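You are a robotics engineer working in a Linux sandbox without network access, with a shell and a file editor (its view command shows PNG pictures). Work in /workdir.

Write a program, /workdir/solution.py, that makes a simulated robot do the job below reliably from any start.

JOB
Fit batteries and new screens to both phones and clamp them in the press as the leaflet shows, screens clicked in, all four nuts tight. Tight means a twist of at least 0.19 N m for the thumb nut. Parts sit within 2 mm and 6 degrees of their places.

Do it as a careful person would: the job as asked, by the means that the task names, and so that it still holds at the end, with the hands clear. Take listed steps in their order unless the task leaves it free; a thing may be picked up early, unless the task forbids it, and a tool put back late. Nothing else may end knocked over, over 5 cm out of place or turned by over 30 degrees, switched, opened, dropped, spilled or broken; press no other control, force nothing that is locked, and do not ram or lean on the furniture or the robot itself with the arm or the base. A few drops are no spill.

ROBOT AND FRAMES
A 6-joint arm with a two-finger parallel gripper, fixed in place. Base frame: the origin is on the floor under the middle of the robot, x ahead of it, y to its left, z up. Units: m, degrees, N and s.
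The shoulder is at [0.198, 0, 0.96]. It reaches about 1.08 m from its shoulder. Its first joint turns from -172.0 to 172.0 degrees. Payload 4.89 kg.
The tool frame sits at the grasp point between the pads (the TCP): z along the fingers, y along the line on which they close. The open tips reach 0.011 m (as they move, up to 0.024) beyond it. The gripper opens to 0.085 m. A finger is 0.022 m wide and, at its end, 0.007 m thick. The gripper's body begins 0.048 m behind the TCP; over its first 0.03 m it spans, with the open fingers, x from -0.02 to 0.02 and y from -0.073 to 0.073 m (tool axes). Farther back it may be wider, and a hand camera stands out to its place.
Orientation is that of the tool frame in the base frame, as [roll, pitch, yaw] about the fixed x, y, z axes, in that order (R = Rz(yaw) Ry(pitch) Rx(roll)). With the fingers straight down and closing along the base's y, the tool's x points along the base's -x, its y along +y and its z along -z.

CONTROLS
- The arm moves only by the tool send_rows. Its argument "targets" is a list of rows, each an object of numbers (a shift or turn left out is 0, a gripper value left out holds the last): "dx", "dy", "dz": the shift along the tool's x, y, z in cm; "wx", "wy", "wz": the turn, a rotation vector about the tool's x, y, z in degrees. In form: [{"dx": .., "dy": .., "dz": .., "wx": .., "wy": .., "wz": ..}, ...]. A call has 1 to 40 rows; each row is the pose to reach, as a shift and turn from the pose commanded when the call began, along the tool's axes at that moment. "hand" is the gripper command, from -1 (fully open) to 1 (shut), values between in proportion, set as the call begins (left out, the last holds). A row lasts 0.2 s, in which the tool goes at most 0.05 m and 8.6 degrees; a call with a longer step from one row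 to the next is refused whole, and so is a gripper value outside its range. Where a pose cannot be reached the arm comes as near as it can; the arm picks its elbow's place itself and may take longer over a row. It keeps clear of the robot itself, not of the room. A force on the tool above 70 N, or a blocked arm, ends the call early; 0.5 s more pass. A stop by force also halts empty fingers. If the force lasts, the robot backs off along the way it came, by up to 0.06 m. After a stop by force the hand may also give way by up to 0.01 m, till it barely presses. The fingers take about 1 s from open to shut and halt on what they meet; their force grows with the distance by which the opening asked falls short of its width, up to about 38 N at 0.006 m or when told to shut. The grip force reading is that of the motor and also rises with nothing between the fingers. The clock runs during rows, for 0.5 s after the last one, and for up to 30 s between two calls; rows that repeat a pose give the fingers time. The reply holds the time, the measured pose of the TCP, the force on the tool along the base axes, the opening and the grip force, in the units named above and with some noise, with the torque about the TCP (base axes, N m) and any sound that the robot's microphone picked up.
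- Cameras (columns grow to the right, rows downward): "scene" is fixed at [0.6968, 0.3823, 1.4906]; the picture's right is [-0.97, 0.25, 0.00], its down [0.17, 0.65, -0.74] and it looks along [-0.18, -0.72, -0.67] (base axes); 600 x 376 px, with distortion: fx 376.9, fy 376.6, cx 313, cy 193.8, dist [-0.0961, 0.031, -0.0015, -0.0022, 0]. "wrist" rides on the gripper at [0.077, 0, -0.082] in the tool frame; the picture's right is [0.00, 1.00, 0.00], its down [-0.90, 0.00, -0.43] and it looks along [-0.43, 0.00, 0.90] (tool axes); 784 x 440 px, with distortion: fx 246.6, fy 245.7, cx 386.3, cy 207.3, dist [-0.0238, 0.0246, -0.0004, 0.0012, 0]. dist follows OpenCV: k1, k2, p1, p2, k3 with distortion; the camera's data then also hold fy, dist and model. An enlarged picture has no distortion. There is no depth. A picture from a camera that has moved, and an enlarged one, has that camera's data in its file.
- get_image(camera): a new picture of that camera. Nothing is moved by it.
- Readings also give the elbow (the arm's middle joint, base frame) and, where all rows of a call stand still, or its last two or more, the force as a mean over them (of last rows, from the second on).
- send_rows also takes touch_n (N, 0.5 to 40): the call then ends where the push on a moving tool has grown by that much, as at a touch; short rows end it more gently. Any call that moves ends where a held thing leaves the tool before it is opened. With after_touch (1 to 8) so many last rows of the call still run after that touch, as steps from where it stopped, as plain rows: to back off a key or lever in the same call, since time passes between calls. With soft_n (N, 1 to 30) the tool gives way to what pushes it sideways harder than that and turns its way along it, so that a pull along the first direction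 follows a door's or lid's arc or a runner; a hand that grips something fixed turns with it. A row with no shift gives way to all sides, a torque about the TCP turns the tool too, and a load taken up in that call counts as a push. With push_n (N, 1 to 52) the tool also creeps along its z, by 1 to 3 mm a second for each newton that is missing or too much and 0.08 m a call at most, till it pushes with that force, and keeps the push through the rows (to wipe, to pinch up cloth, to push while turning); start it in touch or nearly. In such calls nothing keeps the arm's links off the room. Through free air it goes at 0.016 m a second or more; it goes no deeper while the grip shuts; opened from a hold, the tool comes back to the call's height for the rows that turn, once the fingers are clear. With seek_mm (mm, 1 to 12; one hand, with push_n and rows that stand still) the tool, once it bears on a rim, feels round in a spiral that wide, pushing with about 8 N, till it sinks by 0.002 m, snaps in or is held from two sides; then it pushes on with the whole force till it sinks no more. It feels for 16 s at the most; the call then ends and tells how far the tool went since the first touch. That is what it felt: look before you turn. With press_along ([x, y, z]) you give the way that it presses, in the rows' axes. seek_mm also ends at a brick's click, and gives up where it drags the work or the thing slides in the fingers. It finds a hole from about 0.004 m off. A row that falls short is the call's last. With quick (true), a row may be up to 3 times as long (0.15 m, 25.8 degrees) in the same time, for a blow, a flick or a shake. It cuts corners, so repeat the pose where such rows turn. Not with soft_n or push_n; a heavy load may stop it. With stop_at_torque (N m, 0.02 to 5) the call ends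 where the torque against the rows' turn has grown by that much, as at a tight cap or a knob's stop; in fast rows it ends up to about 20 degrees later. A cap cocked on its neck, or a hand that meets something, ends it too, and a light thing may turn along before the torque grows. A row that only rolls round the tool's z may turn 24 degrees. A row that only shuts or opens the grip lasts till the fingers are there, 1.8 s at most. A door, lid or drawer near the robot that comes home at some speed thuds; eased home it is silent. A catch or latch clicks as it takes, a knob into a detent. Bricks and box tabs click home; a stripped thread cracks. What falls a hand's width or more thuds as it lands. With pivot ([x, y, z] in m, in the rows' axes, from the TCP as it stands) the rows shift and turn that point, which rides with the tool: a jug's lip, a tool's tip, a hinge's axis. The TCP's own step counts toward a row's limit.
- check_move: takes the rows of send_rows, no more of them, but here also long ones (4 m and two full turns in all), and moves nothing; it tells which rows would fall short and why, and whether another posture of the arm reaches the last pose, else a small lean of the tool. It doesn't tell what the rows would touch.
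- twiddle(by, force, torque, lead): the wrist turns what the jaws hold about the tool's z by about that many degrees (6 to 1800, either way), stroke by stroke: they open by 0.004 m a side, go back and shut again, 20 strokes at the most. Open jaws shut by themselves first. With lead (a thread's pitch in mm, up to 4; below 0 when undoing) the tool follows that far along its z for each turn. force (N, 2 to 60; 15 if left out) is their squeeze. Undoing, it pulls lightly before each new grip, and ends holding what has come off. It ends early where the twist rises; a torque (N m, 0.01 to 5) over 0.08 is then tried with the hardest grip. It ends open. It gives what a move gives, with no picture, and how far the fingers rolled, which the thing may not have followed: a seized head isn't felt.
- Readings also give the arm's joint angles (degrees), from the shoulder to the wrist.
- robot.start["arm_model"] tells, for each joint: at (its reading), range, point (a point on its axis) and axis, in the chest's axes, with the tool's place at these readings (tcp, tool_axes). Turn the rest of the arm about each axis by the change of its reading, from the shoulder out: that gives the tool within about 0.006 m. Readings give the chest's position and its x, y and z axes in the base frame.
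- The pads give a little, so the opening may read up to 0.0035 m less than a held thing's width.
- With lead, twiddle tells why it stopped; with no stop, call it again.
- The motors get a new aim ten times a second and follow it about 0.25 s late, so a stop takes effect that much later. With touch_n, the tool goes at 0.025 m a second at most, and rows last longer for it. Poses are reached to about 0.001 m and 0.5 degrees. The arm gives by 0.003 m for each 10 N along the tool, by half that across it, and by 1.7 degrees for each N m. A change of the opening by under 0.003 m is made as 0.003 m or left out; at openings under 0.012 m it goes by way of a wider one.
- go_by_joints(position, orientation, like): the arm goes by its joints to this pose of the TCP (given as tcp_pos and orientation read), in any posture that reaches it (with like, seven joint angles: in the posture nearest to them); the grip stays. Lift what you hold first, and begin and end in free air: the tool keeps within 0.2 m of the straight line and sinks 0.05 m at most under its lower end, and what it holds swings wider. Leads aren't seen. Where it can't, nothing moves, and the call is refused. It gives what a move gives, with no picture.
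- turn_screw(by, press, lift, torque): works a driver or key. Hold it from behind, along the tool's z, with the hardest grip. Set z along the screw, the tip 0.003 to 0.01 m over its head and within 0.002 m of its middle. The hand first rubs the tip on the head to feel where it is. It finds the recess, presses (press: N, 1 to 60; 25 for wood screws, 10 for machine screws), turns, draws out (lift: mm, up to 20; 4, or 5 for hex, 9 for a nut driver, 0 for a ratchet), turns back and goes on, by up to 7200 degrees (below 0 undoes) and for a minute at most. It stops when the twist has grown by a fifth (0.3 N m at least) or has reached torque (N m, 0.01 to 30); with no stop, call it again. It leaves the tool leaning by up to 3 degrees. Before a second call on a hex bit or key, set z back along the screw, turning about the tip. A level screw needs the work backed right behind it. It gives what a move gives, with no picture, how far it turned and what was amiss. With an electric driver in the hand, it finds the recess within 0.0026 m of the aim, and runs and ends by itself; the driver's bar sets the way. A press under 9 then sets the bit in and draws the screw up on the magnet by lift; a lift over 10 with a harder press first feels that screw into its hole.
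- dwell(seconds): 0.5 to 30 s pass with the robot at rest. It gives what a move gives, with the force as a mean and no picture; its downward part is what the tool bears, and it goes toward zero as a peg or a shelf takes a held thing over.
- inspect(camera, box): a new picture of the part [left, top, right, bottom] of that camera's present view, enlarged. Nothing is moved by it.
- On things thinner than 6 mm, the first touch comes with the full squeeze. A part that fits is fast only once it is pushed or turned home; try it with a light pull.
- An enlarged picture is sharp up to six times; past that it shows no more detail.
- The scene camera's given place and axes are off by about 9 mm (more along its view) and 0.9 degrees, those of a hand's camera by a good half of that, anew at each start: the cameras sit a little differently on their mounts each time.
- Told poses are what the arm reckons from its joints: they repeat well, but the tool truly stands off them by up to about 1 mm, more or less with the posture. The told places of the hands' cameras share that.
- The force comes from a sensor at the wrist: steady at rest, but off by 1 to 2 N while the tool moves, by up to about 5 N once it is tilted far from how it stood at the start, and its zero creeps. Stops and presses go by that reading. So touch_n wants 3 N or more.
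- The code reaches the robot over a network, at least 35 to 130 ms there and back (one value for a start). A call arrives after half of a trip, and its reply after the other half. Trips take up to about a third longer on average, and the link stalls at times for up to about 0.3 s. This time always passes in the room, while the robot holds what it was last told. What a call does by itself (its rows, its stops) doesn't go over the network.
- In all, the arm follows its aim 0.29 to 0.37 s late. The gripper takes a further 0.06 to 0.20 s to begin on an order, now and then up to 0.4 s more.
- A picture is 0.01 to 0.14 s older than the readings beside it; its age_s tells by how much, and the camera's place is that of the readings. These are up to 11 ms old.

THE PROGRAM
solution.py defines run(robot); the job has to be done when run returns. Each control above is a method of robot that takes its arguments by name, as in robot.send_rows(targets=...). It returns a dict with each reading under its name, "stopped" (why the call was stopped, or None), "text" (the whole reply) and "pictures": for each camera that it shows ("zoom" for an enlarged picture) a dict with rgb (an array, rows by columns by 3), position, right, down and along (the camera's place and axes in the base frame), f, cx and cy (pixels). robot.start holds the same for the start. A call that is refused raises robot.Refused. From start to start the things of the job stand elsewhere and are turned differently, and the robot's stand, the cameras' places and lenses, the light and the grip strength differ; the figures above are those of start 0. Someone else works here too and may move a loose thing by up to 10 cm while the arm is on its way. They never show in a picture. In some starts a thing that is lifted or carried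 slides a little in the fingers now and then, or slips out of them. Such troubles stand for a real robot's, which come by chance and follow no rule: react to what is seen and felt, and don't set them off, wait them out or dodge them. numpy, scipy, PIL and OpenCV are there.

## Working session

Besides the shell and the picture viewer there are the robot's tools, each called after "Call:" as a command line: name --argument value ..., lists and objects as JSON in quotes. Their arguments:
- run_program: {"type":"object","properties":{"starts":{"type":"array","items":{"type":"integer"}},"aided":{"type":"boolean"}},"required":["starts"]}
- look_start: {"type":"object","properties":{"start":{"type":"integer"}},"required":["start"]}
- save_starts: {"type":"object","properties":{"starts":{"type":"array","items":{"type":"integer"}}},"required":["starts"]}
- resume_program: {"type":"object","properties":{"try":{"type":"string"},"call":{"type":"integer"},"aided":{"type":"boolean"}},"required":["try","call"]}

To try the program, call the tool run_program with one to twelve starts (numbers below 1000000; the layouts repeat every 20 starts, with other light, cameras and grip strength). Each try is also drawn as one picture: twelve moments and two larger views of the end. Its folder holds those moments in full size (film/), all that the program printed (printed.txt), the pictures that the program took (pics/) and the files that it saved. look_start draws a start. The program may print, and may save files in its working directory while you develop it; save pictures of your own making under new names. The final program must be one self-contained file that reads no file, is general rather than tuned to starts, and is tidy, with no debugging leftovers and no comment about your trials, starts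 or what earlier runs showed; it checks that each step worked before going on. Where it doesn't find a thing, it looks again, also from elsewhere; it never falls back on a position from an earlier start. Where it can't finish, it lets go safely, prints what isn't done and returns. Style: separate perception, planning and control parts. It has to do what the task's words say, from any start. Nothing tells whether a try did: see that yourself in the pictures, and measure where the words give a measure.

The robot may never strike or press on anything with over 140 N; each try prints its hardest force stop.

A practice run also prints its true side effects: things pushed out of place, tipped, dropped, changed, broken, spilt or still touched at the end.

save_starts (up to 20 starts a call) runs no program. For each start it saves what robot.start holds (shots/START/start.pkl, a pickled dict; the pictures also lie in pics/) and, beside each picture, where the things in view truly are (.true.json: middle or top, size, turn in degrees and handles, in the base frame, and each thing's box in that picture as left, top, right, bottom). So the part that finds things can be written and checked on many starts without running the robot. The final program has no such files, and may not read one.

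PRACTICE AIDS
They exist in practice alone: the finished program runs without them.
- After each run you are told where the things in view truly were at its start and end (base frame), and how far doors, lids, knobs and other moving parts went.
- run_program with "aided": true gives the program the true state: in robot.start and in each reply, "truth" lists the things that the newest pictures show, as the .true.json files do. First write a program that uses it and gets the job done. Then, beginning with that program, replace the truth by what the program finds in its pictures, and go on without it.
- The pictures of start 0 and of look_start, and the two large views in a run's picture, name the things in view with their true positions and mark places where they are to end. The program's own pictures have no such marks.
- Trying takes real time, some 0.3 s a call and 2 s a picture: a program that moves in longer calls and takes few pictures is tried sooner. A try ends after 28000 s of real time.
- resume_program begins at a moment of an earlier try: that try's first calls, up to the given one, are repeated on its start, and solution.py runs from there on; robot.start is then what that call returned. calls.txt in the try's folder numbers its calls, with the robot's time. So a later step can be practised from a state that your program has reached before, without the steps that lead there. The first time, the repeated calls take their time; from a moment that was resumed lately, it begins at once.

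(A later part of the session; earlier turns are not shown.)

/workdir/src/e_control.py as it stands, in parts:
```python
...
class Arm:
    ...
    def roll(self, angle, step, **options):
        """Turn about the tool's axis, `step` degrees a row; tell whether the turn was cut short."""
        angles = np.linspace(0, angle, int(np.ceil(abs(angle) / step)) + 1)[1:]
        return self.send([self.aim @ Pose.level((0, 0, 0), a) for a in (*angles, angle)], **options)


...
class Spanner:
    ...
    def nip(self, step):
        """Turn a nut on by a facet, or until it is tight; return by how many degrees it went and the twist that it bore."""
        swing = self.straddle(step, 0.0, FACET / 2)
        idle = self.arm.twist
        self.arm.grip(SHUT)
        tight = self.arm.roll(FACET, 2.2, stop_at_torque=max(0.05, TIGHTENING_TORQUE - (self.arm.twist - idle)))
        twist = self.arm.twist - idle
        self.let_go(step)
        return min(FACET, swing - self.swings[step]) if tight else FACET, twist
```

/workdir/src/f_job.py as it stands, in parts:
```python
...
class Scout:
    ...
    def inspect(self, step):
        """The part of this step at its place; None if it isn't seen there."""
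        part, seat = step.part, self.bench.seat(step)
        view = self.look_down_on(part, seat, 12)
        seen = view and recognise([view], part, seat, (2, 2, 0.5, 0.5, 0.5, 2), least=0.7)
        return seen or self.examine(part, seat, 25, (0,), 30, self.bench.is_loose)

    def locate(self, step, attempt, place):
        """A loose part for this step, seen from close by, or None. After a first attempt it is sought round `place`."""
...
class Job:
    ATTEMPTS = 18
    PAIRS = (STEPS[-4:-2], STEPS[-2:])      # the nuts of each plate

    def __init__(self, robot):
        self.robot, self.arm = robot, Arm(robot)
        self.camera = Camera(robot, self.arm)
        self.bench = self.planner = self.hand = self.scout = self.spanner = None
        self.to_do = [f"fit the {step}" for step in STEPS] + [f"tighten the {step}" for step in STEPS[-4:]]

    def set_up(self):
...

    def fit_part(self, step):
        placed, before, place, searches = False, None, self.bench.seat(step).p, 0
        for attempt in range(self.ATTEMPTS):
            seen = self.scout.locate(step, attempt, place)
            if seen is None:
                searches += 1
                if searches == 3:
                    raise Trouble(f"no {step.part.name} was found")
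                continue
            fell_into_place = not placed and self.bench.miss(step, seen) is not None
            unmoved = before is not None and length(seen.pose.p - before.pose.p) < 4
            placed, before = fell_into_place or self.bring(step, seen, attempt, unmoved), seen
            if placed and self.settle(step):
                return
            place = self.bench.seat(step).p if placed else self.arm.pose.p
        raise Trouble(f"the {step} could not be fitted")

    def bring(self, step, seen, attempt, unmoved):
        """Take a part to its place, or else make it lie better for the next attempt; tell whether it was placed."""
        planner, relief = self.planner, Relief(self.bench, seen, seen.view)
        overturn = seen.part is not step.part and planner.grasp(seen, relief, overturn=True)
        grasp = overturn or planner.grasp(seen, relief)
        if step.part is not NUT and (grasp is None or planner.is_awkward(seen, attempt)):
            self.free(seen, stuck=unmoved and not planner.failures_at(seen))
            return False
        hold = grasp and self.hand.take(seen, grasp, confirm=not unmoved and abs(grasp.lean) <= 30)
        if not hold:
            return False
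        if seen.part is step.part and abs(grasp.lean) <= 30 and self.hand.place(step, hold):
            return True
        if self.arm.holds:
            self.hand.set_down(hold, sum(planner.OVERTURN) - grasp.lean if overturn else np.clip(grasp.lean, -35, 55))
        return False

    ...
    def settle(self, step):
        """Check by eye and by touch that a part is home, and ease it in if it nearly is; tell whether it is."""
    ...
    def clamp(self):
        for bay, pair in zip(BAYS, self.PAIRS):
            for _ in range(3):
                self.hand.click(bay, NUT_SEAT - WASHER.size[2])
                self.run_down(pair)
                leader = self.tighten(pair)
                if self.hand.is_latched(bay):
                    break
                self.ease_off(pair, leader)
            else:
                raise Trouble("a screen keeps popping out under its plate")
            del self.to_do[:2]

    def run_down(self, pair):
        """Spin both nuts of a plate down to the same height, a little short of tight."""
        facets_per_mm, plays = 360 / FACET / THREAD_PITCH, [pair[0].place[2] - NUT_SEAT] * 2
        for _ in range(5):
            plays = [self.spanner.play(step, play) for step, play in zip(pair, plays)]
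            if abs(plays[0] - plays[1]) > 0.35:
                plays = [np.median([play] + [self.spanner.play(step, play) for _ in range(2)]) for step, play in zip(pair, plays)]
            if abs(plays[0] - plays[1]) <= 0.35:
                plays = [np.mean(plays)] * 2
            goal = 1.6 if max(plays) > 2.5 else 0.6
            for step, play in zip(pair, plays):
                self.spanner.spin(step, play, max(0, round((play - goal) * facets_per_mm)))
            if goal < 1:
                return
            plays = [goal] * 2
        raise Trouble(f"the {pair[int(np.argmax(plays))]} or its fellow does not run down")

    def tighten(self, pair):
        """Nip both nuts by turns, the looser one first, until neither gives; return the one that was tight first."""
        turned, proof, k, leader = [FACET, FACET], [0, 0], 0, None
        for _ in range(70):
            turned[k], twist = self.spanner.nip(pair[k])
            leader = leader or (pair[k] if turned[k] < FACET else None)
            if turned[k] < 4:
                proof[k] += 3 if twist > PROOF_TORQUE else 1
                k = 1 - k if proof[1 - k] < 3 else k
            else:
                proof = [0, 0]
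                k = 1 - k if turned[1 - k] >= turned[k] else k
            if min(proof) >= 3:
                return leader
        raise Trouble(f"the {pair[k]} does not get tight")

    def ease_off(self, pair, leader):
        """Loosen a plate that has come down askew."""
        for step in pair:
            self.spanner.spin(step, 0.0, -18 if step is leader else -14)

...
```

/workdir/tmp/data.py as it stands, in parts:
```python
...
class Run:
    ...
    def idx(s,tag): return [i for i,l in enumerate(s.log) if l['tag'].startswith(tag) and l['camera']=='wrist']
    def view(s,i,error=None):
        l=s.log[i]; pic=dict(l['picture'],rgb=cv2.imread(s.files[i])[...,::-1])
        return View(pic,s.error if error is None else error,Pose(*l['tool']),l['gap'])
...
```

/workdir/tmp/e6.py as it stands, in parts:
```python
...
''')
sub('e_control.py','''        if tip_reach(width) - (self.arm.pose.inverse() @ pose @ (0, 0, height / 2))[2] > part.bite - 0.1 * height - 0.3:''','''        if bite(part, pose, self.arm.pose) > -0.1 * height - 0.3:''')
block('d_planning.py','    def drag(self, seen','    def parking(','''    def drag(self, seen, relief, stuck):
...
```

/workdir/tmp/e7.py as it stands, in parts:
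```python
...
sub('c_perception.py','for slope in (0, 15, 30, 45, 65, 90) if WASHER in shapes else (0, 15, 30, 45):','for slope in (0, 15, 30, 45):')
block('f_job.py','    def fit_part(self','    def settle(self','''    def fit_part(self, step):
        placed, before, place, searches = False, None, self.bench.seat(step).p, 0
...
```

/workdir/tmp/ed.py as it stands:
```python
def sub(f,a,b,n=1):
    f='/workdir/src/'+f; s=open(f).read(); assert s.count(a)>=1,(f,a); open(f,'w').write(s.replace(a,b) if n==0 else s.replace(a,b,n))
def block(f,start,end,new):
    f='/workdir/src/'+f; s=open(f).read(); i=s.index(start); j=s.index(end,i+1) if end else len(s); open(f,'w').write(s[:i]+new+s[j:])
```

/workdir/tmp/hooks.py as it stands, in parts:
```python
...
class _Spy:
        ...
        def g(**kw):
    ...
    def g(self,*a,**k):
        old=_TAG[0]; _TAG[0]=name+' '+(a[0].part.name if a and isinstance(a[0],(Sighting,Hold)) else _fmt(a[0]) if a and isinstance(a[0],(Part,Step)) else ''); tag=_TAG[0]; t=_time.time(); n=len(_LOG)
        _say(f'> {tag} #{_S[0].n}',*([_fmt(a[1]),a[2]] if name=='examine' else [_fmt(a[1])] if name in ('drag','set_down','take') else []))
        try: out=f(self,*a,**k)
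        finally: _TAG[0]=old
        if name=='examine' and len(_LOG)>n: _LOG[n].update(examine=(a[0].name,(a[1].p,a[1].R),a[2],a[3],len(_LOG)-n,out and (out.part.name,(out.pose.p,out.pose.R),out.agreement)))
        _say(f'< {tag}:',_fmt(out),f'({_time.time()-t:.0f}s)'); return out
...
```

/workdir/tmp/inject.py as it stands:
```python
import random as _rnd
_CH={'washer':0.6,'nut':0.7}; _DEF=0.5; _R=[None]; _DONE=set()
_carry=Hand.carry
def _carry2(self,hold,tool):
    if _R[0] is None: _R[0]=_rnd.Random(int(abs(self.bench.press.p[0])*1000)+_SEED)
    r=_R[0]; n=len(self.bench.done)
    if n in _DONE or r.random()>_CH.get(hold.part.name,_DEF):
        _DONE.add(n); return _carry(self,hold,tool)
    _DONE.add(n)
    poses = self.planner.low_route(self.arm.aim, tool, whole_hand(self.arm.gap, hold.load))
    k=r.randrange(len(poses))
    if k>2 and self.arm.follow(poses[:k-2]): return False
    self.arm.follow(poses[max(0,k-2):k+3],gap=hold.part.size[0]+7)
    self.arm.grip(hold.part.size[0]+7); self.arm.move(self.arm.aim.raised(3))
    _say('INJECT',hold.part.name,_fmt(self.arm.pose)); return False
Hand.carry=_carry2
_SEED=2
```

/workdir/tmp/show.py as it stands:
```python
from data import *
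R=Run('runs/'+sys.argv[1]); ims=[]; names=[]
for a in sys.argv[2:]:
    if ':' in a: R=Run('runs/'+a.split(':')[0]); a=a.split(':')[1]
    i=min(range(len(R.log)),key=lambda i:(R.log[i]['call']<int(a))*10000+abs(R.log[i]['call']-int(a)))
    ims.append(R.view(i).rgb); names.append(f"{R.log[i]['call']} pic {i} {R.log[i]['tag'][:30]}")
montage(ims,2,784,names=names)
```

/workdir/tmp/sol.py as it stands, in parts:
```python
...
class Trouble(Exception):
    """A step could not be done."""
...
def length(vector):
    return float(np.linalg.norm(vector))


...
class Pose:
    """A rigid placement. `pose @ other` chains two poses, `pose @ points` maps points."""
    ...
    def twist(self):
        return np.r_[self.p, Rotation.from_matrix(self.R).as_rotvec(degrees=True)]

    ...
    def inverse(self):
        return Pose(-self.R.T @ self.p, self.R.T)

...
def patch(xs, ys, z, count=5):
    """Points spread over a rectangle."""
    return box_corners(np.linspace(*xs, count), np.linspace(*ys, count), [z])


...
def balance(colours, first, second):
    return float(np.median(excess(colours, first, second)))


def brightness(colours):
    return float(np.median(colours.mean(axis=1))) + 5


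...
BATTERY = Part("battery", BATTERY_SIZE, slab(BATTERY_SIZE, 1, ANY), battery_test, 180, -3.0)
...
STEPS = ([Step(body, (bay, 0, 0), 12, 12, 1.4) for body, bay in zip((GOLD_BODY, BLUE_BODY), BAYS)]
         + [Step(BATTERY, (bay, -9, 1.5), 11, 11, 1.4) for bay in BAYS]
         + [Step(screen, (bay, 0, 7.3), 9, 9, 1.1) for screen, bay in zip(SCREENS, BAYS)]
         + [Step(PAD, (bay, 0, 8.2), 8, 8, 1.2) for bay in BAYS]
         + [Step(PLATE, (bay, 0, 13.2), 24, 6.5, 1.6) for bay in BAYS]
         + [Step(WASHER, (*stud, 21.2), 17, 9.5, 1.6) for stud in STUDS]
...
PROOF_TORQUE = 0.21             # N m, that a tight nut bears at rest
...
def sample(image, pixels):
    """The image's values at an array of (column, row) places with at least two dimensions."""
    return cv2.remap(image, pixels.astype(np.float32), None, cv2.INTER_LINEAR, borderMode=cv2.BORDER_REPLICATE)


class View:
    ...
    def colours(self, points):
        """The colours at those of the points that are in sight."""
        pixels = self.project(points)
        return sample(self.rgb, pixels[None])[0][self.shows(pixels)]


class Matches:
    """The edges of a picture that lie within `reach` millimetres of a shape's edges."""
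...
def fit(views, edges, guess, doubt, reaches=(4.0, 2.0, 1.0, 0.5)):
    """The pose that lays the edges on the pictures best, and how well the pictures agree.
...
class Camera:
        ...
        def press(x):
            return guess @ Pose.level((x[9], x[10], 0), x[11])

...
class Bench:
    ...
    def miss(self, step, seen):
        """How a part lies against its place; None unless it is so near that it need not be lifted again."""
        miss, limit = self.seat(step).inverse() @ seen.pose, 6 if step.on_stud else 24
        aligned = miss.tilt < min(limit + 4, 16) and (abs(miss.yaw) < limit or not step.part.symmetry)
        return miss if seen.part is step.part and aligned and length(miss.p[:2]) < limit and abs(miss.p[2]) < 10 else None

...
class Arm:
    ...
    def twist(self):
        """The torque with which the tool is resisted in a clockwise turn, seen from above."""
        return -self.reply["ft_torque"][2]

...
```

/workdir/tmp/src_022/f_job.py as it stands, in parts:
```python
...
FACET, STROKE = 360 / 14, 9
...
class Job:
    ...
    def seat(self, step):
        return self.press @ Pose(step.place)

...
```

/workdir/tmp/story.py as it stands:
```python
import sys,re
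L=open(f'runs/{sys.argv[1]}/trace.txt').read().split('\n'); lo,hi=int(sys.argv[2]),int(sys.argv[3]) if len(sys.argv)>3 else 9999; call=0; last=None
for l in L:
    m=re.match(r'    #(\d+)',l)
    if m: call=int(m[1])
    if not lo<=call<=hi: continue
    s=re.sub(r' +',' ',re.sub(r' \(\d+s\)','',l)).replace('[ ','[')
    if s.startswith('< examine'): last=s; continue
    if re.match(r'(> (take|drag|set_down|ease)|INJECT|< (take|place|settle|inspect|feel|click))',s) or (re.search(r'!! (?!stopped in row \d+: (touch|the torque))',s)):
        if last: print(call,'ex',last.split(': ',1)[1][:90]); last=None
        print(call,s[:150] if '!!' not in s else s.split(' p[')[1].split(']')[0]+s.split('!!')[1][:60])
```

View /workdir/runs/034_start205/film.png

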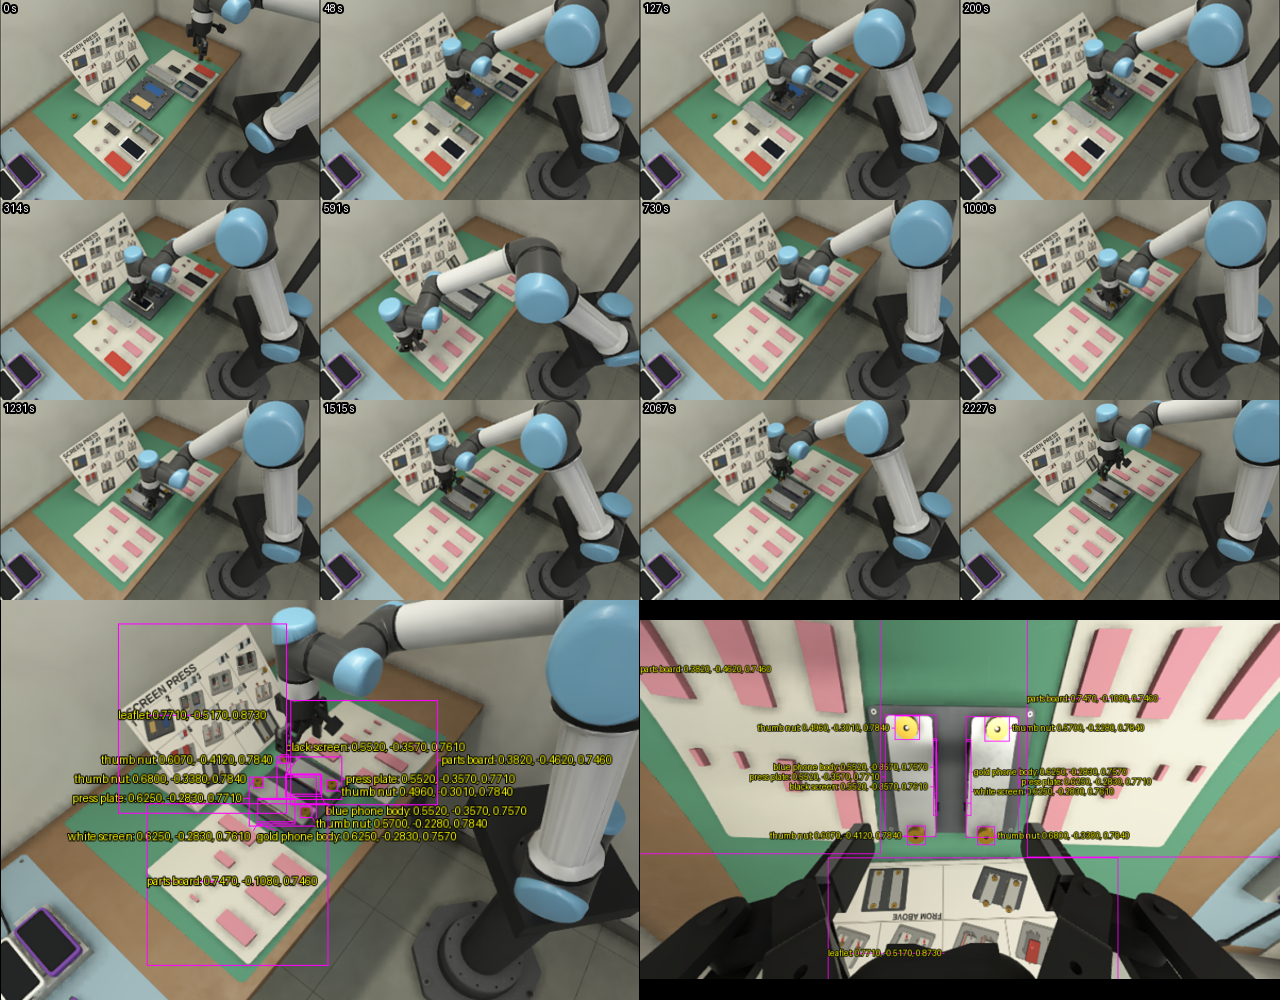

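```bash
cd /workdir; grep "^< nip" runs/034_start206/trace.txt | sed 's/< nip nut at the //; s/ in the//; s/ bay//; s/ (.*//' | head -22 | tr '\n' ';'; echo; n=$(grep -n "^< nip.*back in the gold" runs/034_start206/trace.txt | tail -3 | head -1 | cut -d: -f1); m=$(grep -n "^< tighten" runs/034_start206/trace.txt | head -1 | cut -d: -f1); sed -n "$((n-6)),${m}p" runs/034_start206/trace.txt | cut -c1-150 | sed 's/; the commanded.*//' | grep -v "send {} \|touch_n" | tail -40; echo; grep "^< nip\|heard\|^< play\|^< run_down" runs/034_start205/trace.txt | sed 's/< nip nut at the //; s/ in the//; s/ bay//; s/ (.*//; s/.*heard/HEARD/; s/stopped.*//; s/< play nut at the/play/' | tr '\n' ';'
```

```text
front gold: [25.71, -0.01];back gold: [25.71, -0.02];front gold: [25.71, -0.01];back gold: [25.71, -0.02];front gold: [25.71, -0.03];back gold: [25.71, -0.02];front gold: [25.71, -0.02];back gold: [25.71, -0.01];front gold: [25.71, -0.01];back gold: [25.71, -0.03];front gold: [25.71, -0.05];back gold: [25.71, -0.03];front gold: [25.71, -0.09];back gold: [25.71, 0.01];front gold: [25.71, -0.20];back gold: [25.71, -0.12];front gold: [6.11, 0.28];back gold: [5.31, 0.13];front gold: [1.00, 0.29];back gold: [1.70, 0.11];back gold: [0.60, 0.18];back gold: [0.30, 0.16];
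    #821 1307.4 send {'hand': 0.18} p[-53.6  77.5  80.3] F[-0.9  0.2 -1.1] T0.01 gap 35.1/0.0
    #822 1308.5 send {'hand': 0.18} p[-51.8  78.3  67.4] F[-0.4  0.  -0.9] T0.02 gap 35.1/0.1
    #824 1312.6 send {'hand': 0.99} p[-52.4  78.4  50.8] F[-0.6 -0.  -0.5] T-0.06 gap 24.1/40.8
    #825 1313.7 send {'stop_at_torque': 0.16} p[-52.4  78.4  50.8] F[-0.5  0.6 -0.3] T-0.08 gap 24.1/40.9 !! stopped in row 3: the torque grew by the 
    #826 1315.3 send {'hand': 0.18} p[-52.4  78.4  50.8] F[-0.5  0.  -0.6] T0.01 gap 35.1/0.0
< nip nut at the back in the gold bay: [1.70, 0.11] (14s)
> nip nut at the back in the gold bay #826
    #827 1316.4 send {'hand': 0.18} p[-52.2  78.2  66.6] F[-0.7 -0.6 -1.4] T0.0 gap 35.1/0.1
    #829 1320.5 send {'hand': 0.99} p[-52.   78.   51.7] F[-0.4 -0.1 -0.3] T-0.07 gap 24.1/40.3
    #830 1321.5 send {'stop_at_torque': 0.16} p[-52.   77.9  51.7] F[-0.5 -0.5 -0.4] T-0.16 gap 24.1/40.9 !! stopped in row 3: the torque grew by the 
    #831 1323.4 send {'hand': 0.18} p[-52.   77.9  51.7] F[-0.7 -0.4 -0.6] T0.01 gap 35.1/0.0
< nip nut at the back in the gold bay: [0.60, 0.18] (12s)
> nip nut at the back in the gold bay #831
    #832 1324.5 send {'hand': 0.18} p[-52.1  77.7  66.8] F[-0.7 -0.5 -1.4] T-0.01 gap 35.1/0.0
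    #834 1328.6 send {'hand': 0.99} p[-52.2  77.9  51.4] F[-1.1 -0.6 -0.5] T-0.09 gap 24.1/41.0
    #835 1329.5 send {'stop_at_torque': 0.13} p[-52.2  77.9  51.4] F[ 0.   0.6 -0.6] T-0.13 gap 24.1/40.9 !! stopped in row 2: the torque grew by the 
    #836 1331.0 send {'hand': 0.18} p[-52.2  77.9  51.4] F[-0.7 -0.4 -1. ] T0.0 gap 35.1/0.1
< nip nut at the back in the gold bay: [0.30, 0.16] (11s)
< tighten : nut at the front in the gold bay (335s)

HEARD: snap;HEARD: snap;play front gold: 6.30;play back gold: 5.80;play front gold: 6.30;play front gold: 6.10;play back gold: 5.80;play back gold: 5.70;play front gold: 1.80;play back gold: 1.80;< run_down : None;front gold: [25.71, -0.02];back gold: [25.71, -0.02];front gold: [25.71, -0.04];back gold: [25.71, -0.02];front gold: [25.71, -0.02];back gold: [25.71, -0.02];front gold: [25.71, -0.04];back gold: [25.71, -0.01];front gold: [25.71, -0.06];back gold: [25.71, -0.01];HEARD: pop ;HEARD: snap;front gold: [10.51, 0.07];back gold: [25.71, -0.02];back gold: [25.71, -0.07];back gold: [25.71, -0.08];back gold: [25.71, -0.12];back gold: [25.71, -0.01];back gold: [25.71, -0.11];back gold: [9.41, 0.16];front gold: [25.71, -0.20];front gold: [1.31, 0.20];back gold: [25.71, -0.24];back gold: [25.71, -0.19];back gold: [6.61, 0.24];back gold: [25.71, -0.38];back gold: [24.90, 0.00];back gold: [1.21, 0.31];front gold: [1.40, 0.21];play front blue: 6.20;play back blue: 6.00;play front blue: 1.80;play back blue: 1.50;< run_down : None;front blue: [25.71, 0.00];back blue: [25.71, 0.01];front blue: [25.71, -0.02];back blue: [25.71, -0.01];front blue: [25.71, -0.04];back blue: [25.71, -0.01];front blue: [25.71, -0.01];back blue: [25.71, -0.01];front blue: [25.71, -0.01];back blue: [25.71, -0.03];front blue: [25.71, -0.03];back blue: [25.71,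 -0.03];front blue: [25.71, -0.04];back blue: [25.71, -0.03];front blue: [25.71, 0.05];back blue: [25.71, -0.05];front blue: [25.71, -0.05];back blue: [25.71, -0.06];front blue: [25.71, -0.04];back blue: [25.71, -0.05];front blue: [11.81, 0.10];back blue: [15.61, 0.24];back blue: [8.51, 0.29];front blue: [25.71, -0.29];front blue: [17.71, 0.35];front blue: [25.71, -0.21];front blue: [0.71, 0.29];back blue: [1.10, 0.35];
```

```bash
cd /workdir; python3 tmp/story.py 034_start209 140 290; python3 tmp/story.py 034_start210 101 135;  python3 tmp/story.py 034_start211 130 175
```

```text
140 < feel : -0.10
140 < settle battery in the gold bay: True
144 ex <battery [240.61 2.61 -1.78 0. 0. 0.65] 1.00>
144 > take battery #144 lean 0 swing 1 tips [0. 0. -3.] open 46
152 < take battery: [0.02 -0.02 20.48] look [0. 0.1 -0.16 -0.24 -0.01 -0.01]
159 < place battery in the blue bay: True
166 ex None
166 < inspect battery in the blue bay: None
166 < settle battery in the blue bay: False
176 ex <battery [52.64 -9.07 3.71 0. 0. 0.05] 0.79>
176 > drag battery #176 [112.6 -9.1 3.7 0. 0. 0. ]
193 ex <battery [52.25 -9.43 5.58 -1.06 7.92 0.39] 0.74>
193 < inspect battery in the blue bay: <battery [52.84 -8.71 2.25 0.2 -0.08 -0.01] 0.79>
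198 < feel : 0.10
198 < settle battery in the blue bay: True
202 ex <white screen [-246.71 -100.35 -0.83 0. 0. 2.49] 0.99>
202 > take white screen #202 lean 0 swing 2 tips [0. 0. -5.] open 70
210 < take white screen: [-0.04 -0.31 14.23] look [0. -0.04 0.09 -0.27 0.02 0. ]
217 < place white screen in the gold bay: True
220 < inspect white screen in the gold bay: <white screen [-52.12 0.25 7.34 -0.42 -0.07 0.1 ] 0.99>
229 -51.6 0.1 31.9 heard: snap
230 < click : True
230 < settle white screen in the gold bay: True
235 ex <black screen [252.29 -137.02 -1.28 0. 0. 0.64] 0.92>
235 > take black screen #235 lean 0 swing 1 tips [0. 0. -5.] open 70
243 < take black screen: [-0.18 -0.53 14.38] look [0.01 0.09 -0.19 -0.05 0.04 0. ]
250 < place black screen in the blue bay: True
253 < inspect black screen in the blue bay: <black screen [52.46 -0.25 6.95 0.15 0.14 0.98] 0.71>
262 52.1 1. 32.4 heard: snap
263 52.3 -0. 48.4 heard: pop
263 < click : False
263 < settle black screen in the blue bay: False
272 ex <black screen [52.83 0.55 6.66 0. 0. 1.38] 0.77>
272 > take black screen #272 lean 0 swing 1 tips [0. 0. -0.7] open 70
280 < take black screen: [0.4 -0.13 19.24] look [-0. 0.13 -0.38 -0.2 0.02 0.12]
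287 < place black screen in the blue bay: True
290 < inspect black screen in the blue bay: <black screen [51.84 -0.68 6.95 -0.17 -0.01 0.19] 0.83>
101 < feel : 0.20
101 < settle blue phone body in the blue bay: True
105 ex <battery [-299.04 3.44 -1.62 0. 0. -4.44] 1.00>
105 > take battery #105 lean 0 swing -4 tips [0. 0. -3.] open 46
113 < take battery: [0.15 0. 20.62] look [0. 0. 0. 0. 0. 0.]
120 < place battery in the gold bay: True
123 < inspect battery in the gold bay: <battery [-52.52 -7.46 1.78 0.3 0.12 0.27] 0.91>
123 > drag battery #123 [-52. -9. 1.5 0. 0. 0. ]
132 < inspect battery in the gold bay: <battery [-52.34 -8.46 2.46 0.25 -0.14 -0.22] 0.84>
130 < feel : -0.20
130 < settle battery in the gold bay: True
134 ex <battery [268.97 -6.91 -3.31 5.47 -0.45 -1.08] 0.90>
134 > take battery #134 lean 0 swing -1 tips [-0. 0. -3.] open 46
136 < take battery: None
145 ex <battery [269.03 -6.12 -1.6 0. 0. -0.7 ] 0.99>
145 > take battery #145 lean 0 swing -1 tips [0. 0. -3.] open 46
152 < take battery: [-0.4 -0.44 20.5 ] look [0. -0.2 0.31 -0.16 -0.03 0.02]
159 < place battery in the blue bay: True
162 < inspect battery in the blue bay: <battery [52.2 -9.4 0.9 -0.03 -0.06 -0.28] 0.79>
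167 < feel : -0.00
167 < settle battery in the blue bay: True
171 ex <white screen [-275.57 -116.42 -0.94 0. 0. -5.96] 0.99>
171 > take white screen #171 lean 0 swing -6 tips [0. 0. -5.] open 70
```

```bash
cd /workdir; cat > tmp/plays.py <<'E'
import sys,re,glob
import numpy as np
for f in sorted(sum([glob.glob(f'runs/{p}*/trace.txt') for p in sys.argv[1:]],[])):
    L=open(f).read().split('\n'); D={}; cur=None; feel=None
    for l in L:
        m=re.match(r'< play nut at the (\w+) in the (\w+) bay: (\S+)',l)
        if m: d=D.setdefault((m[2],m[1]),dict(p=[],spin=[],nip=0,first=None)); d['p'].append((len(d['spin']),float(m[3])))
        m=re.match(r'> spin nut at the (\w+) in the (\w+) bay',l)
        if m: cur=D[(m[2],m[1])]; cur['spin'].append(0)
        if l.startswith('< spin'): cur=None
        if cur is not None and 'stop_at_torque' in l: cur['spin'][-1]+=1+100*('!!' in l)
        m=re.match(r'< nip nut at the (\w+) in the (\w+) bay: \[(\S+), (\S+)\]',l)
        if m: D[(m[2],m[1])]['nip']+=float(m[3])/25.71
    for bay in ('gold','blue'):
        if (bay,'back') not in D: continue
        a,b=D[(bay,'front')],D[(bay,'back')]
        med=lambda d,k: np.median([p for j,p in d['p'] if j==k] or [np.nan])
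        print(f[5:-10],bay,'first %.2f %.2f (%+.2f)  second %.2f %.2f (%+.2f)'%(med(a,0),med(b,0),med(a,0)-med(b,0),med(a,1),med(b,1),med(a,1)-med(b,1)),'strokes',a['spin'],b['spin'],'nips %.1f %.1f (%+.2f mm)'%(a['nip'],b['nip'],(a['nip']-b['nip'])/14))
E
python3 tmp/plays.py 027 029 030 031 034
```

```text
031_start22 gold first 6.00 6.00 (+0.00)  second 1.50 1.80 (-0.30) strokes [7, 2] [7, 2] nips 12.0 12.3 (-0.02 mm)
031_start22 blue first 5.90 6.00 (-0.10)  second 1.70 1.80 (-0.10) strokes [7, 2] [7, 2] nips 8.5 8.4 (+0.01 mm)
034_start204 gold first 6.10 6.30 (-0.20)  second 1.60 1.70 (-0.10) strokes [8, 2] [8, 2] nips 10.5 9.2 (+0.10 mm)
034_start204 blue first 6.30 6.20 (+0.10)  second 1.60 1.60 (+0.00) strokes [8, 2] [8, 2] nips 11.5 10.1 (+0.10 mm)
034_start205 gold first 6.30 5.80 (+0.50)  second 1.80 1.80 (+0.00) strokes [8, 2] [7, 2] nips 6.5 15.6 (-0.65 mm)
034_start205 blue first 6.20 6.00 (+0.20)  second 1.80 1.50 (+0.30) strokes [7, 2] [7, 2] nips 13.2 11.0 (+0.16 mm)
034_start206 gold first 6.10 6.00 (+0.10)  second 1.70 1.70 (+0.00) strokes [7, 2] [7, 2] nips 8.3 8.3 (-0.00 mm)
034_start206 blue first 6.00 6.10 (-0.10)  second 1.90 1.60 (+0.30) strokes [7, 2] [7, 2] nips 10.9 11.4 (-0.03 mm)
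034_start207 gold first 6.10 6.20 (-0.10)  second 1.80 1.60 (+0.20) strokes [8, 2] [8, 2] nips 10.3 10.1 (+0.01 mm)
034_start207 blue first 6.10 6.20 (-0.10)  second 1.70 1.90 (-0.20) strokes [8, 2] [8, 2] nips 9.2 7.0 (+0.16 mm)
034_start208 gold first 6.20 5.90 (+0.30)  second 1.90 1.70 (+0.20) strokes [7, 2] [7, 2] nips 10.0 10.1 (-0.01 mm)
034_start208 blue first 6.00 6.00 (+0.00)  second 2.00 1.70 (+0.30) strokes [7, 2] [7, 2] nips 9.9 9.1 (+0.06 mm)
034_start209 gold first 6.10 6.20 (-0.10)  second 1.70 1.80 (-0.10) strokes [8, 2] [8, 2] nips 8.4 7.3 (+0.08 mm)
034_start209 blue first 6.20 6.30 (-0.10)  second 1.70 1.70 (+0.00) strokes [8, 2] [8, 2] nips 10.3 10.0 (+0.02 mm)
034_start210 gold first 6.30 6.20 (+0.10)  second 1.60 1.70 (-0.10) strokes [8, 2] [8, 2] nips 10.0 10.3 (-0.02 mm)
034_start210 blue first 6.20 6.30 (-0.10)  second 1.80 1.70 (+0.10) strokes [8, 2] [8, 2] nips 8.2 9.8 (-0.12 mm)
034_start211 gold first 6.10 6.10 (+0.00)  second 1.70 1.60 (+0.10) strokes [7, 2] [7, 2] nips 11.3 11.1 (+0.02 mm)
034_start211 blue first 6.10 6.10 (+0.00)  second 1.80 1.70 (+0.10) strokes [7, 2] [7, 2] nips 10.4 10.3 (+0.01 mm)
```

```bash
cd /workdir; sed -n '/^> inspect battery in the blue/,/^< settle/p' runs/034_start209/trace.txt | grep -v send | head -12 | cut -c1-160; grep -h "^< inspect battery" runs/034*/trace.txt | sed 's/.*in the //; s/<battery.*\] //' | tr '\n' ' '; python3 tmp/show.py 034_start209 162 144 034_start211:162 034_start210:123
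```

```text
> inspect battery in the blue bay #159
    #162 picture 44
      fit None
> examine battery #162 [52.  -9.   1.5  0.   0.   0. ] 25
    #164 picture 45
    #166 picture 46
< examine battery: None (6s)
< inspect battery in the blue bay: None (10s)
< settle battery in the blue bay: False (10s)
> inspect battery in the blue bay #191
    #193 picture 56
      fit (array([ 0.84,  0.29,  0.75,  0.2 , -0.08, -0.01]), 0.79)
gold bay: 0.97> (4s) blue bay: 0.79> (3s) blue bay: 0.89> (3s) gold bay: 0.86> (4s) blue bay: 0.91> (5s) blue bay: 0.85> (3s) gold bay: 0.94> (4s) blue bay: 0.78> (3s) gold bay: 0.91> (4s) blue bay: 0.93> (4s) gold bay: 0.94> (4s) gold bay: 0.82> (2s) blue bay: 0.91> (3s) gold bay: 0.91> (5s) gold bay: 0.85> (2s) blue bay: None (10s) blue bay: 0.79> (4s) gold bay: 0.91> (3s) gold bay: 0.84> (3s) blue bay: 0.91> (3s) gold bay: 0.79> (5s) blue bay: 0.79> (3s) 
```

View /workdir/tmp/a.png

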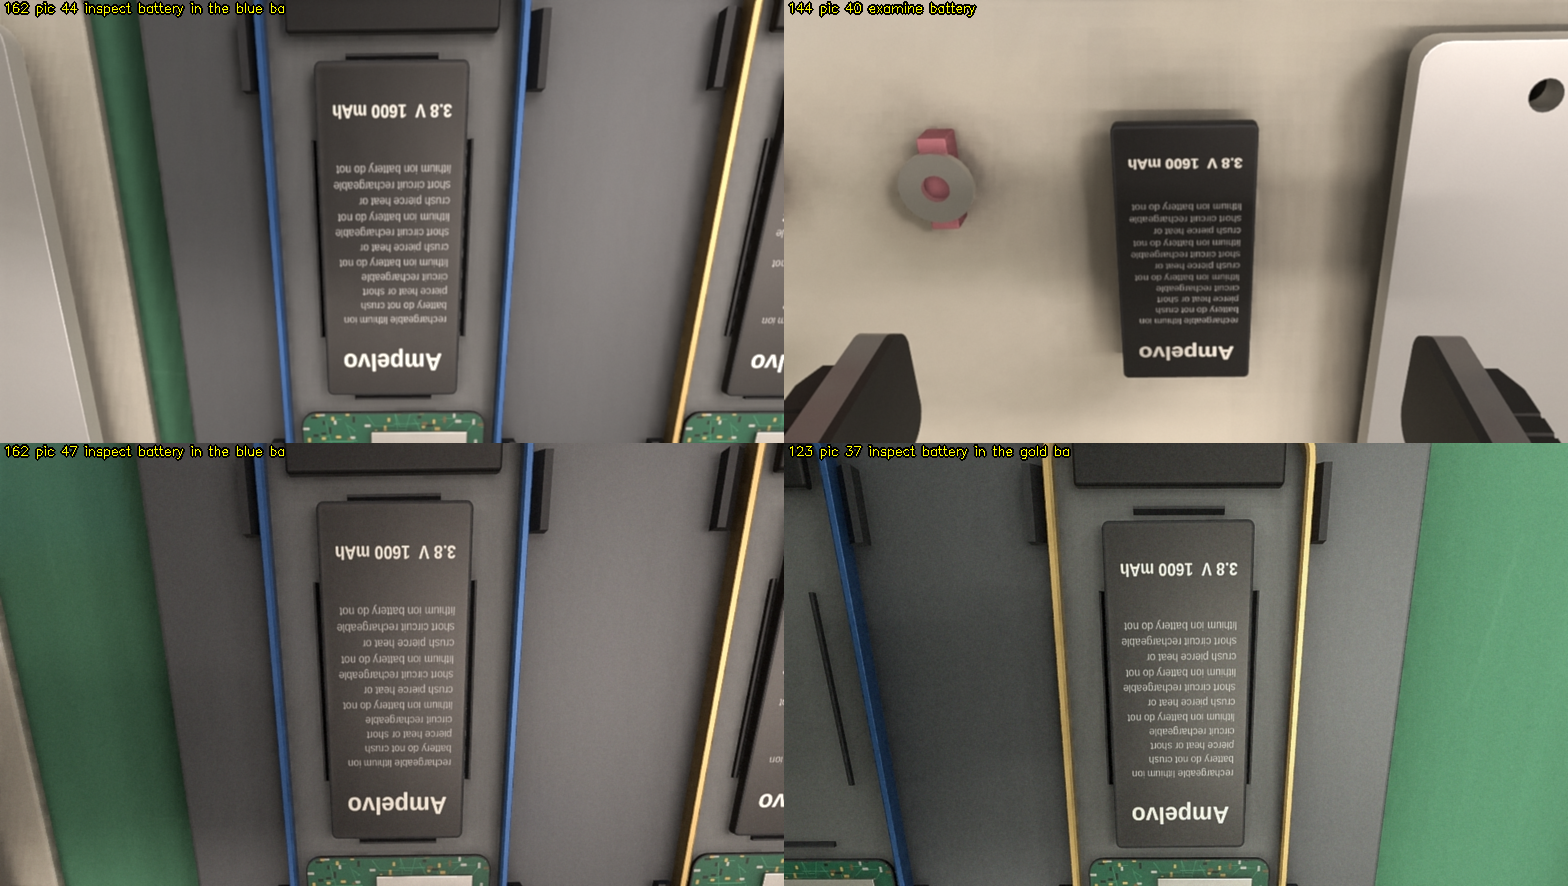

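```bash
cd /workdir; cat > tmp/t17.py <<'E'
from data import *
for d in sorted(glob.glob('runs/034*')):
    R=Run(d)
    for i in R.idx('inspect battery'):
        v=R.view(i); st=STEPS[2+('blue' in R.log[i]['tag'])]; g=R.press@Pose(st.place)
        pose,a=fit([v],BATTERY.edges,g,np.array((2,2,.5,.5,.5,2)))
        ca=lambda p: v.colours(pose@p)
        ends=[(ca(patch((-11, 11), (25.5 * e, 28.5 * e), 4, 12)),ca(patch((-13, 13), (31.5 * e, 33 * e), 4))) for e in (-1, 1)]
        m=Matches(v,BATTERY.edges,pose,0.5)
        print(d[-3:],R.log[i]['call'],(g.inverse()@pose).twist().round(1),round(a,2),'found',m.found.reshape(4,-1).mean(axis=1),[(round((l.mean()+5)/brightness(b),2),round(balance(b,0,2),2),round(balance(b,0,1),2)) for l,b in ends])
E
python3 tmp/t17.py | sed 's/np.float32//g'
```

```text
204 123 [ 0.3  0.2 -0.4 -0.2 -0.  -0.4] 0.97 found [1.   0.95 1.   0.95] [((1.89), 0.05, 0.02), ((2.05), 0.05, 0.03)]
204 150 [0.6 0.  0.6 0.2 0.  0.1] 0.79 found [1.   0.95 1.   0.95] [((1.84), 0.06, 0.02), ((1.94), 0.06, 0.03)]
204 162 [ 0.4  0.6  0.7 -0.1  0.   0.1] 0.89 found [1.   0.75 1.   0.95] [((1.87), 0.06, 0.03), ((1.93), 0.05, 0.02)]
205 123 [-0.4 -0.3 -0.6  0.   0.1 -0.6] 0.86 found [1.   0.9  1.   0.95] [((1.73), 0.07, 0.02), ((1.92), 0.07, 0.02)]
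205 150 [ 0.1 -0.1 -0.3 -0.1  0.  -0.3] 0.91 found [1.   0.9  1.   0.95] [((1.88), 0.07, 0.03), ((1.81), 0.07, 0.03)]
205 162 [-0.1  0.7  0.5 -0.1 -0.1  0.1] 0.85 found [1.  0.9 1.  0.9] [((1.82), 0.07, 0.03), ((1.98), 0.07, 0.02)]
206 123 [ 0.1 -0.1 -0.4  0.   0.1 -0.3] 0.94 found [1.  0.9 1.  0.9] [((1.81), 0.04, 0.02), ((2.22), 0.05, 0.02)]
206 150 [-0.1  0.4  1.5 -0.3 -0.7  0.5] 0.78 found [0.85 0.85 1.   0.9 ] [((1.92), 0.04, 0.02), ((1.9), 0.04, 0.01)]
207 123 [-0.2  0.1 -0.6 -0.   0.   0.3] 0.91 found [1.   1.   0.95 0.9 ] [((1.7), 0.02, 0.02), ((1.93), 0.02, 0.02)]
207 150 [-0.2  0.1 -0.2  0.1  0.1  0.5] 0.93 found [1.   1.   0.95 0.95] [((1.74), 0.02, 0.02), ((1.74), 0.02, 0.02)]
208 123 [ 0.6 -0.2 -0.3  0.3  0.3 -0.2] 0.94 found [1.   0.9  1.   0.95] [((1.82), 0.0, -0.0), ((1.79), 0.01, -0.0)]
208 135 [ 0.3  0.7  0.8  0.2  0.2 -0.2] 0.82 found [0.95 0.85 1.   0.9 ] [((1.78), 0.0, 0.0), ((1.85), 0.01, -0.0)]
208 162 [ 0.4 -0.4 -0.6  0.2  0.1  0.2] 0.91 found [1.   0.9  1.   0.95] [((1.84), 0.0, -0.0), ((1.91), 0.01, -0.0)]
209 123 [-0.3  0.  -0.1  0.1  0.2 -0.2] 0.91 found [1.  0.9 1.  0.9] [((1.8), 0.06, 0.04), ((2.13), 0.06, 0.04)]
209 135 [-0.3  0.6  0.4  0.  -0.   0.1] 0.85 found [0.95 0.95 1.   0.95] [((1.82), 0.06, 0.04), ((2.14), 0.06, 0.04)]
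209 162 [ 0.5  0.1  0.7 -0.1 -0.1  0.2] 0.7 found [0.95 0.8  1.   0.9 ] [((1.86), 0.06, 0.03), ((2.01), 0.06, 0.04)]
209 193 [ 0.8  0.3  0.8  0.2 -0.1 -0. ] 0.79 found [1.   0.9  0.95 0.9 ] [((1.83), 0.06, 0.04), ((2.08), 0.06, 0.04)]
210 123 [-0.5  1.5  0.3  0.3  0.1  0.3] 0.91 found [0.95 1.   0.8  1.  ] [((1.71), 0.05, 0.01), ((1.8), 0.05, 0.01)]
210 132 [-0.3  0.5  1.   0.2 -0.1 -0.2] 0.84 found [1.   0.65 0.85 0.9 ] [((1.59), 0.05, 0.01), ((1.87), 0.05, 0.01)]
210 161 [-0.2 -0.2 -0.9 -0.1  0.   0.4] 0.91 found [1.  1.  0.9 0.9] [((1.72), 0.05, 0.01), ((1.66), 0.05, 0.01)]
211 125 [-0.3 -0.3 -0.9  0.3 -0.3  0.4] 0.79 found [0.8  0.95 1.   0.9 ] [((1.5), 0.07, 0.04), ((1.85), 0.07, 0.04)]
211 162 [ 0.2 -0.4 -0.6 -0.  -0.1 -0.3] 0.79 found [1.   0.95 0.85 0.95] [((1.71), 0.07, 0.04), ((2.02), 0.07, 0.04)]
```

```bash
cd /workdir/tmp; python3 - <<'E'
from ed import *
sub('f_job.py','(2, 2, 0.5, 0.5, 0.5, 2), least=0.7)','(2, 2, 0.5, 0.5, 0.5, 2), least=0.62)')
block('f_job.py','    def fit_part(self, step):','    def bring(','''    def fit_part(self, step):
        """Find a part, bring it and check it. One that lies at its place is checked twice before it is lifted again."""
        before, place, searches, checks = None, self.bench.seat(step).p, 0, 0
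        for attempt in range(self.ATTEMPTS):
            seen = self.scout.locate(step, attempt, place)
            if seen is None:
                searches += 1
                if searches == 3:
                    raise Trouble(f"no {step.part.name} was found")
                continue
            placed = checks < 2 and self.bench.miss(step, seen) is not None
            if not placed:
                unmoved = before is not None and length(seen.pose.p - before.pose.p) < 4
                placed, checks = self.bring(step, seen, attempt, unmoved), 0
            if placed and self.settle(step):
                return
            before, checks = seen, checks + placed
            place = self.bench.seat(step).p if placed else self.arm.pose.p
        raise Trouble(f"the {step} could not be fitted")

''')
sub('f_job.py','if abs(plays[0] - plays[1]) > 0.35:','if abs(plays[0] - plays[1]) > self.FEEL_ERROR:')
sub('f_job.py','if abs(plays[0] - plays[1]) <= 0.35:','if abs(plays[0] - plays[1]) <= self.FEEL_ERROR:')
sub('f_job.py','''    PAIRS = (STEPS''','''    FEEL_ERROR = 0.7                        # by how much two nuts at the same height may feel apart
    PAIRS = (STEPS''')
block('f_job.py','        turned, proof, k, leader','    def ease_off','''        turned, proven, k, leader = [FACET, FACET], [False, False], 0, None
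        for _ in range(80):
            turned[k], twist = self.spanner.nip(pair[k])
            leader = leader or (pair[k] if turned[k] < FACET else None)
            if turned[k] < 4:
                proven[k] = twist > PROOF_TORQUE
                k = k if proven[1 - k] else 1 - k
            else:
                proven = [False, False]
                k = 1 - k if turned[1 - k] >= turned[k] else k
            if all(proven):
                return leader
        raise Trouble(f"the {pair[k]} does not get tight")

''')
sub('e_control.py','''        twist = self.arm.twist - idle
''','''        for _ in range(3):
            if tight and self.arm.twist - idle <= PROOF_TORQUE:
                self.arm.roll(0.4, 0.4)
        twist = self.arm.twist - idle
''')
E
cd ..; sed -i 's/^_SEED=.*/_SEED=3/; s/_DEF=0.5/_DEF=0.3/; s/^_CH={[^}]*}/_CH={"washer":0.5,"nut":0.6}/' tmp/inject.py; head -2 tmp/inject.py; tail -1 tmp/inject.py; ./build.sh tmp/hooks.py tmp/inject.py; python3 -c "import solution"
```

```text
import random as _rnd
_CH={"washer":0.5,"nut":0.6}; _DEF=0.3; _R=[None]; _DONE=set()
_SEED=3
```

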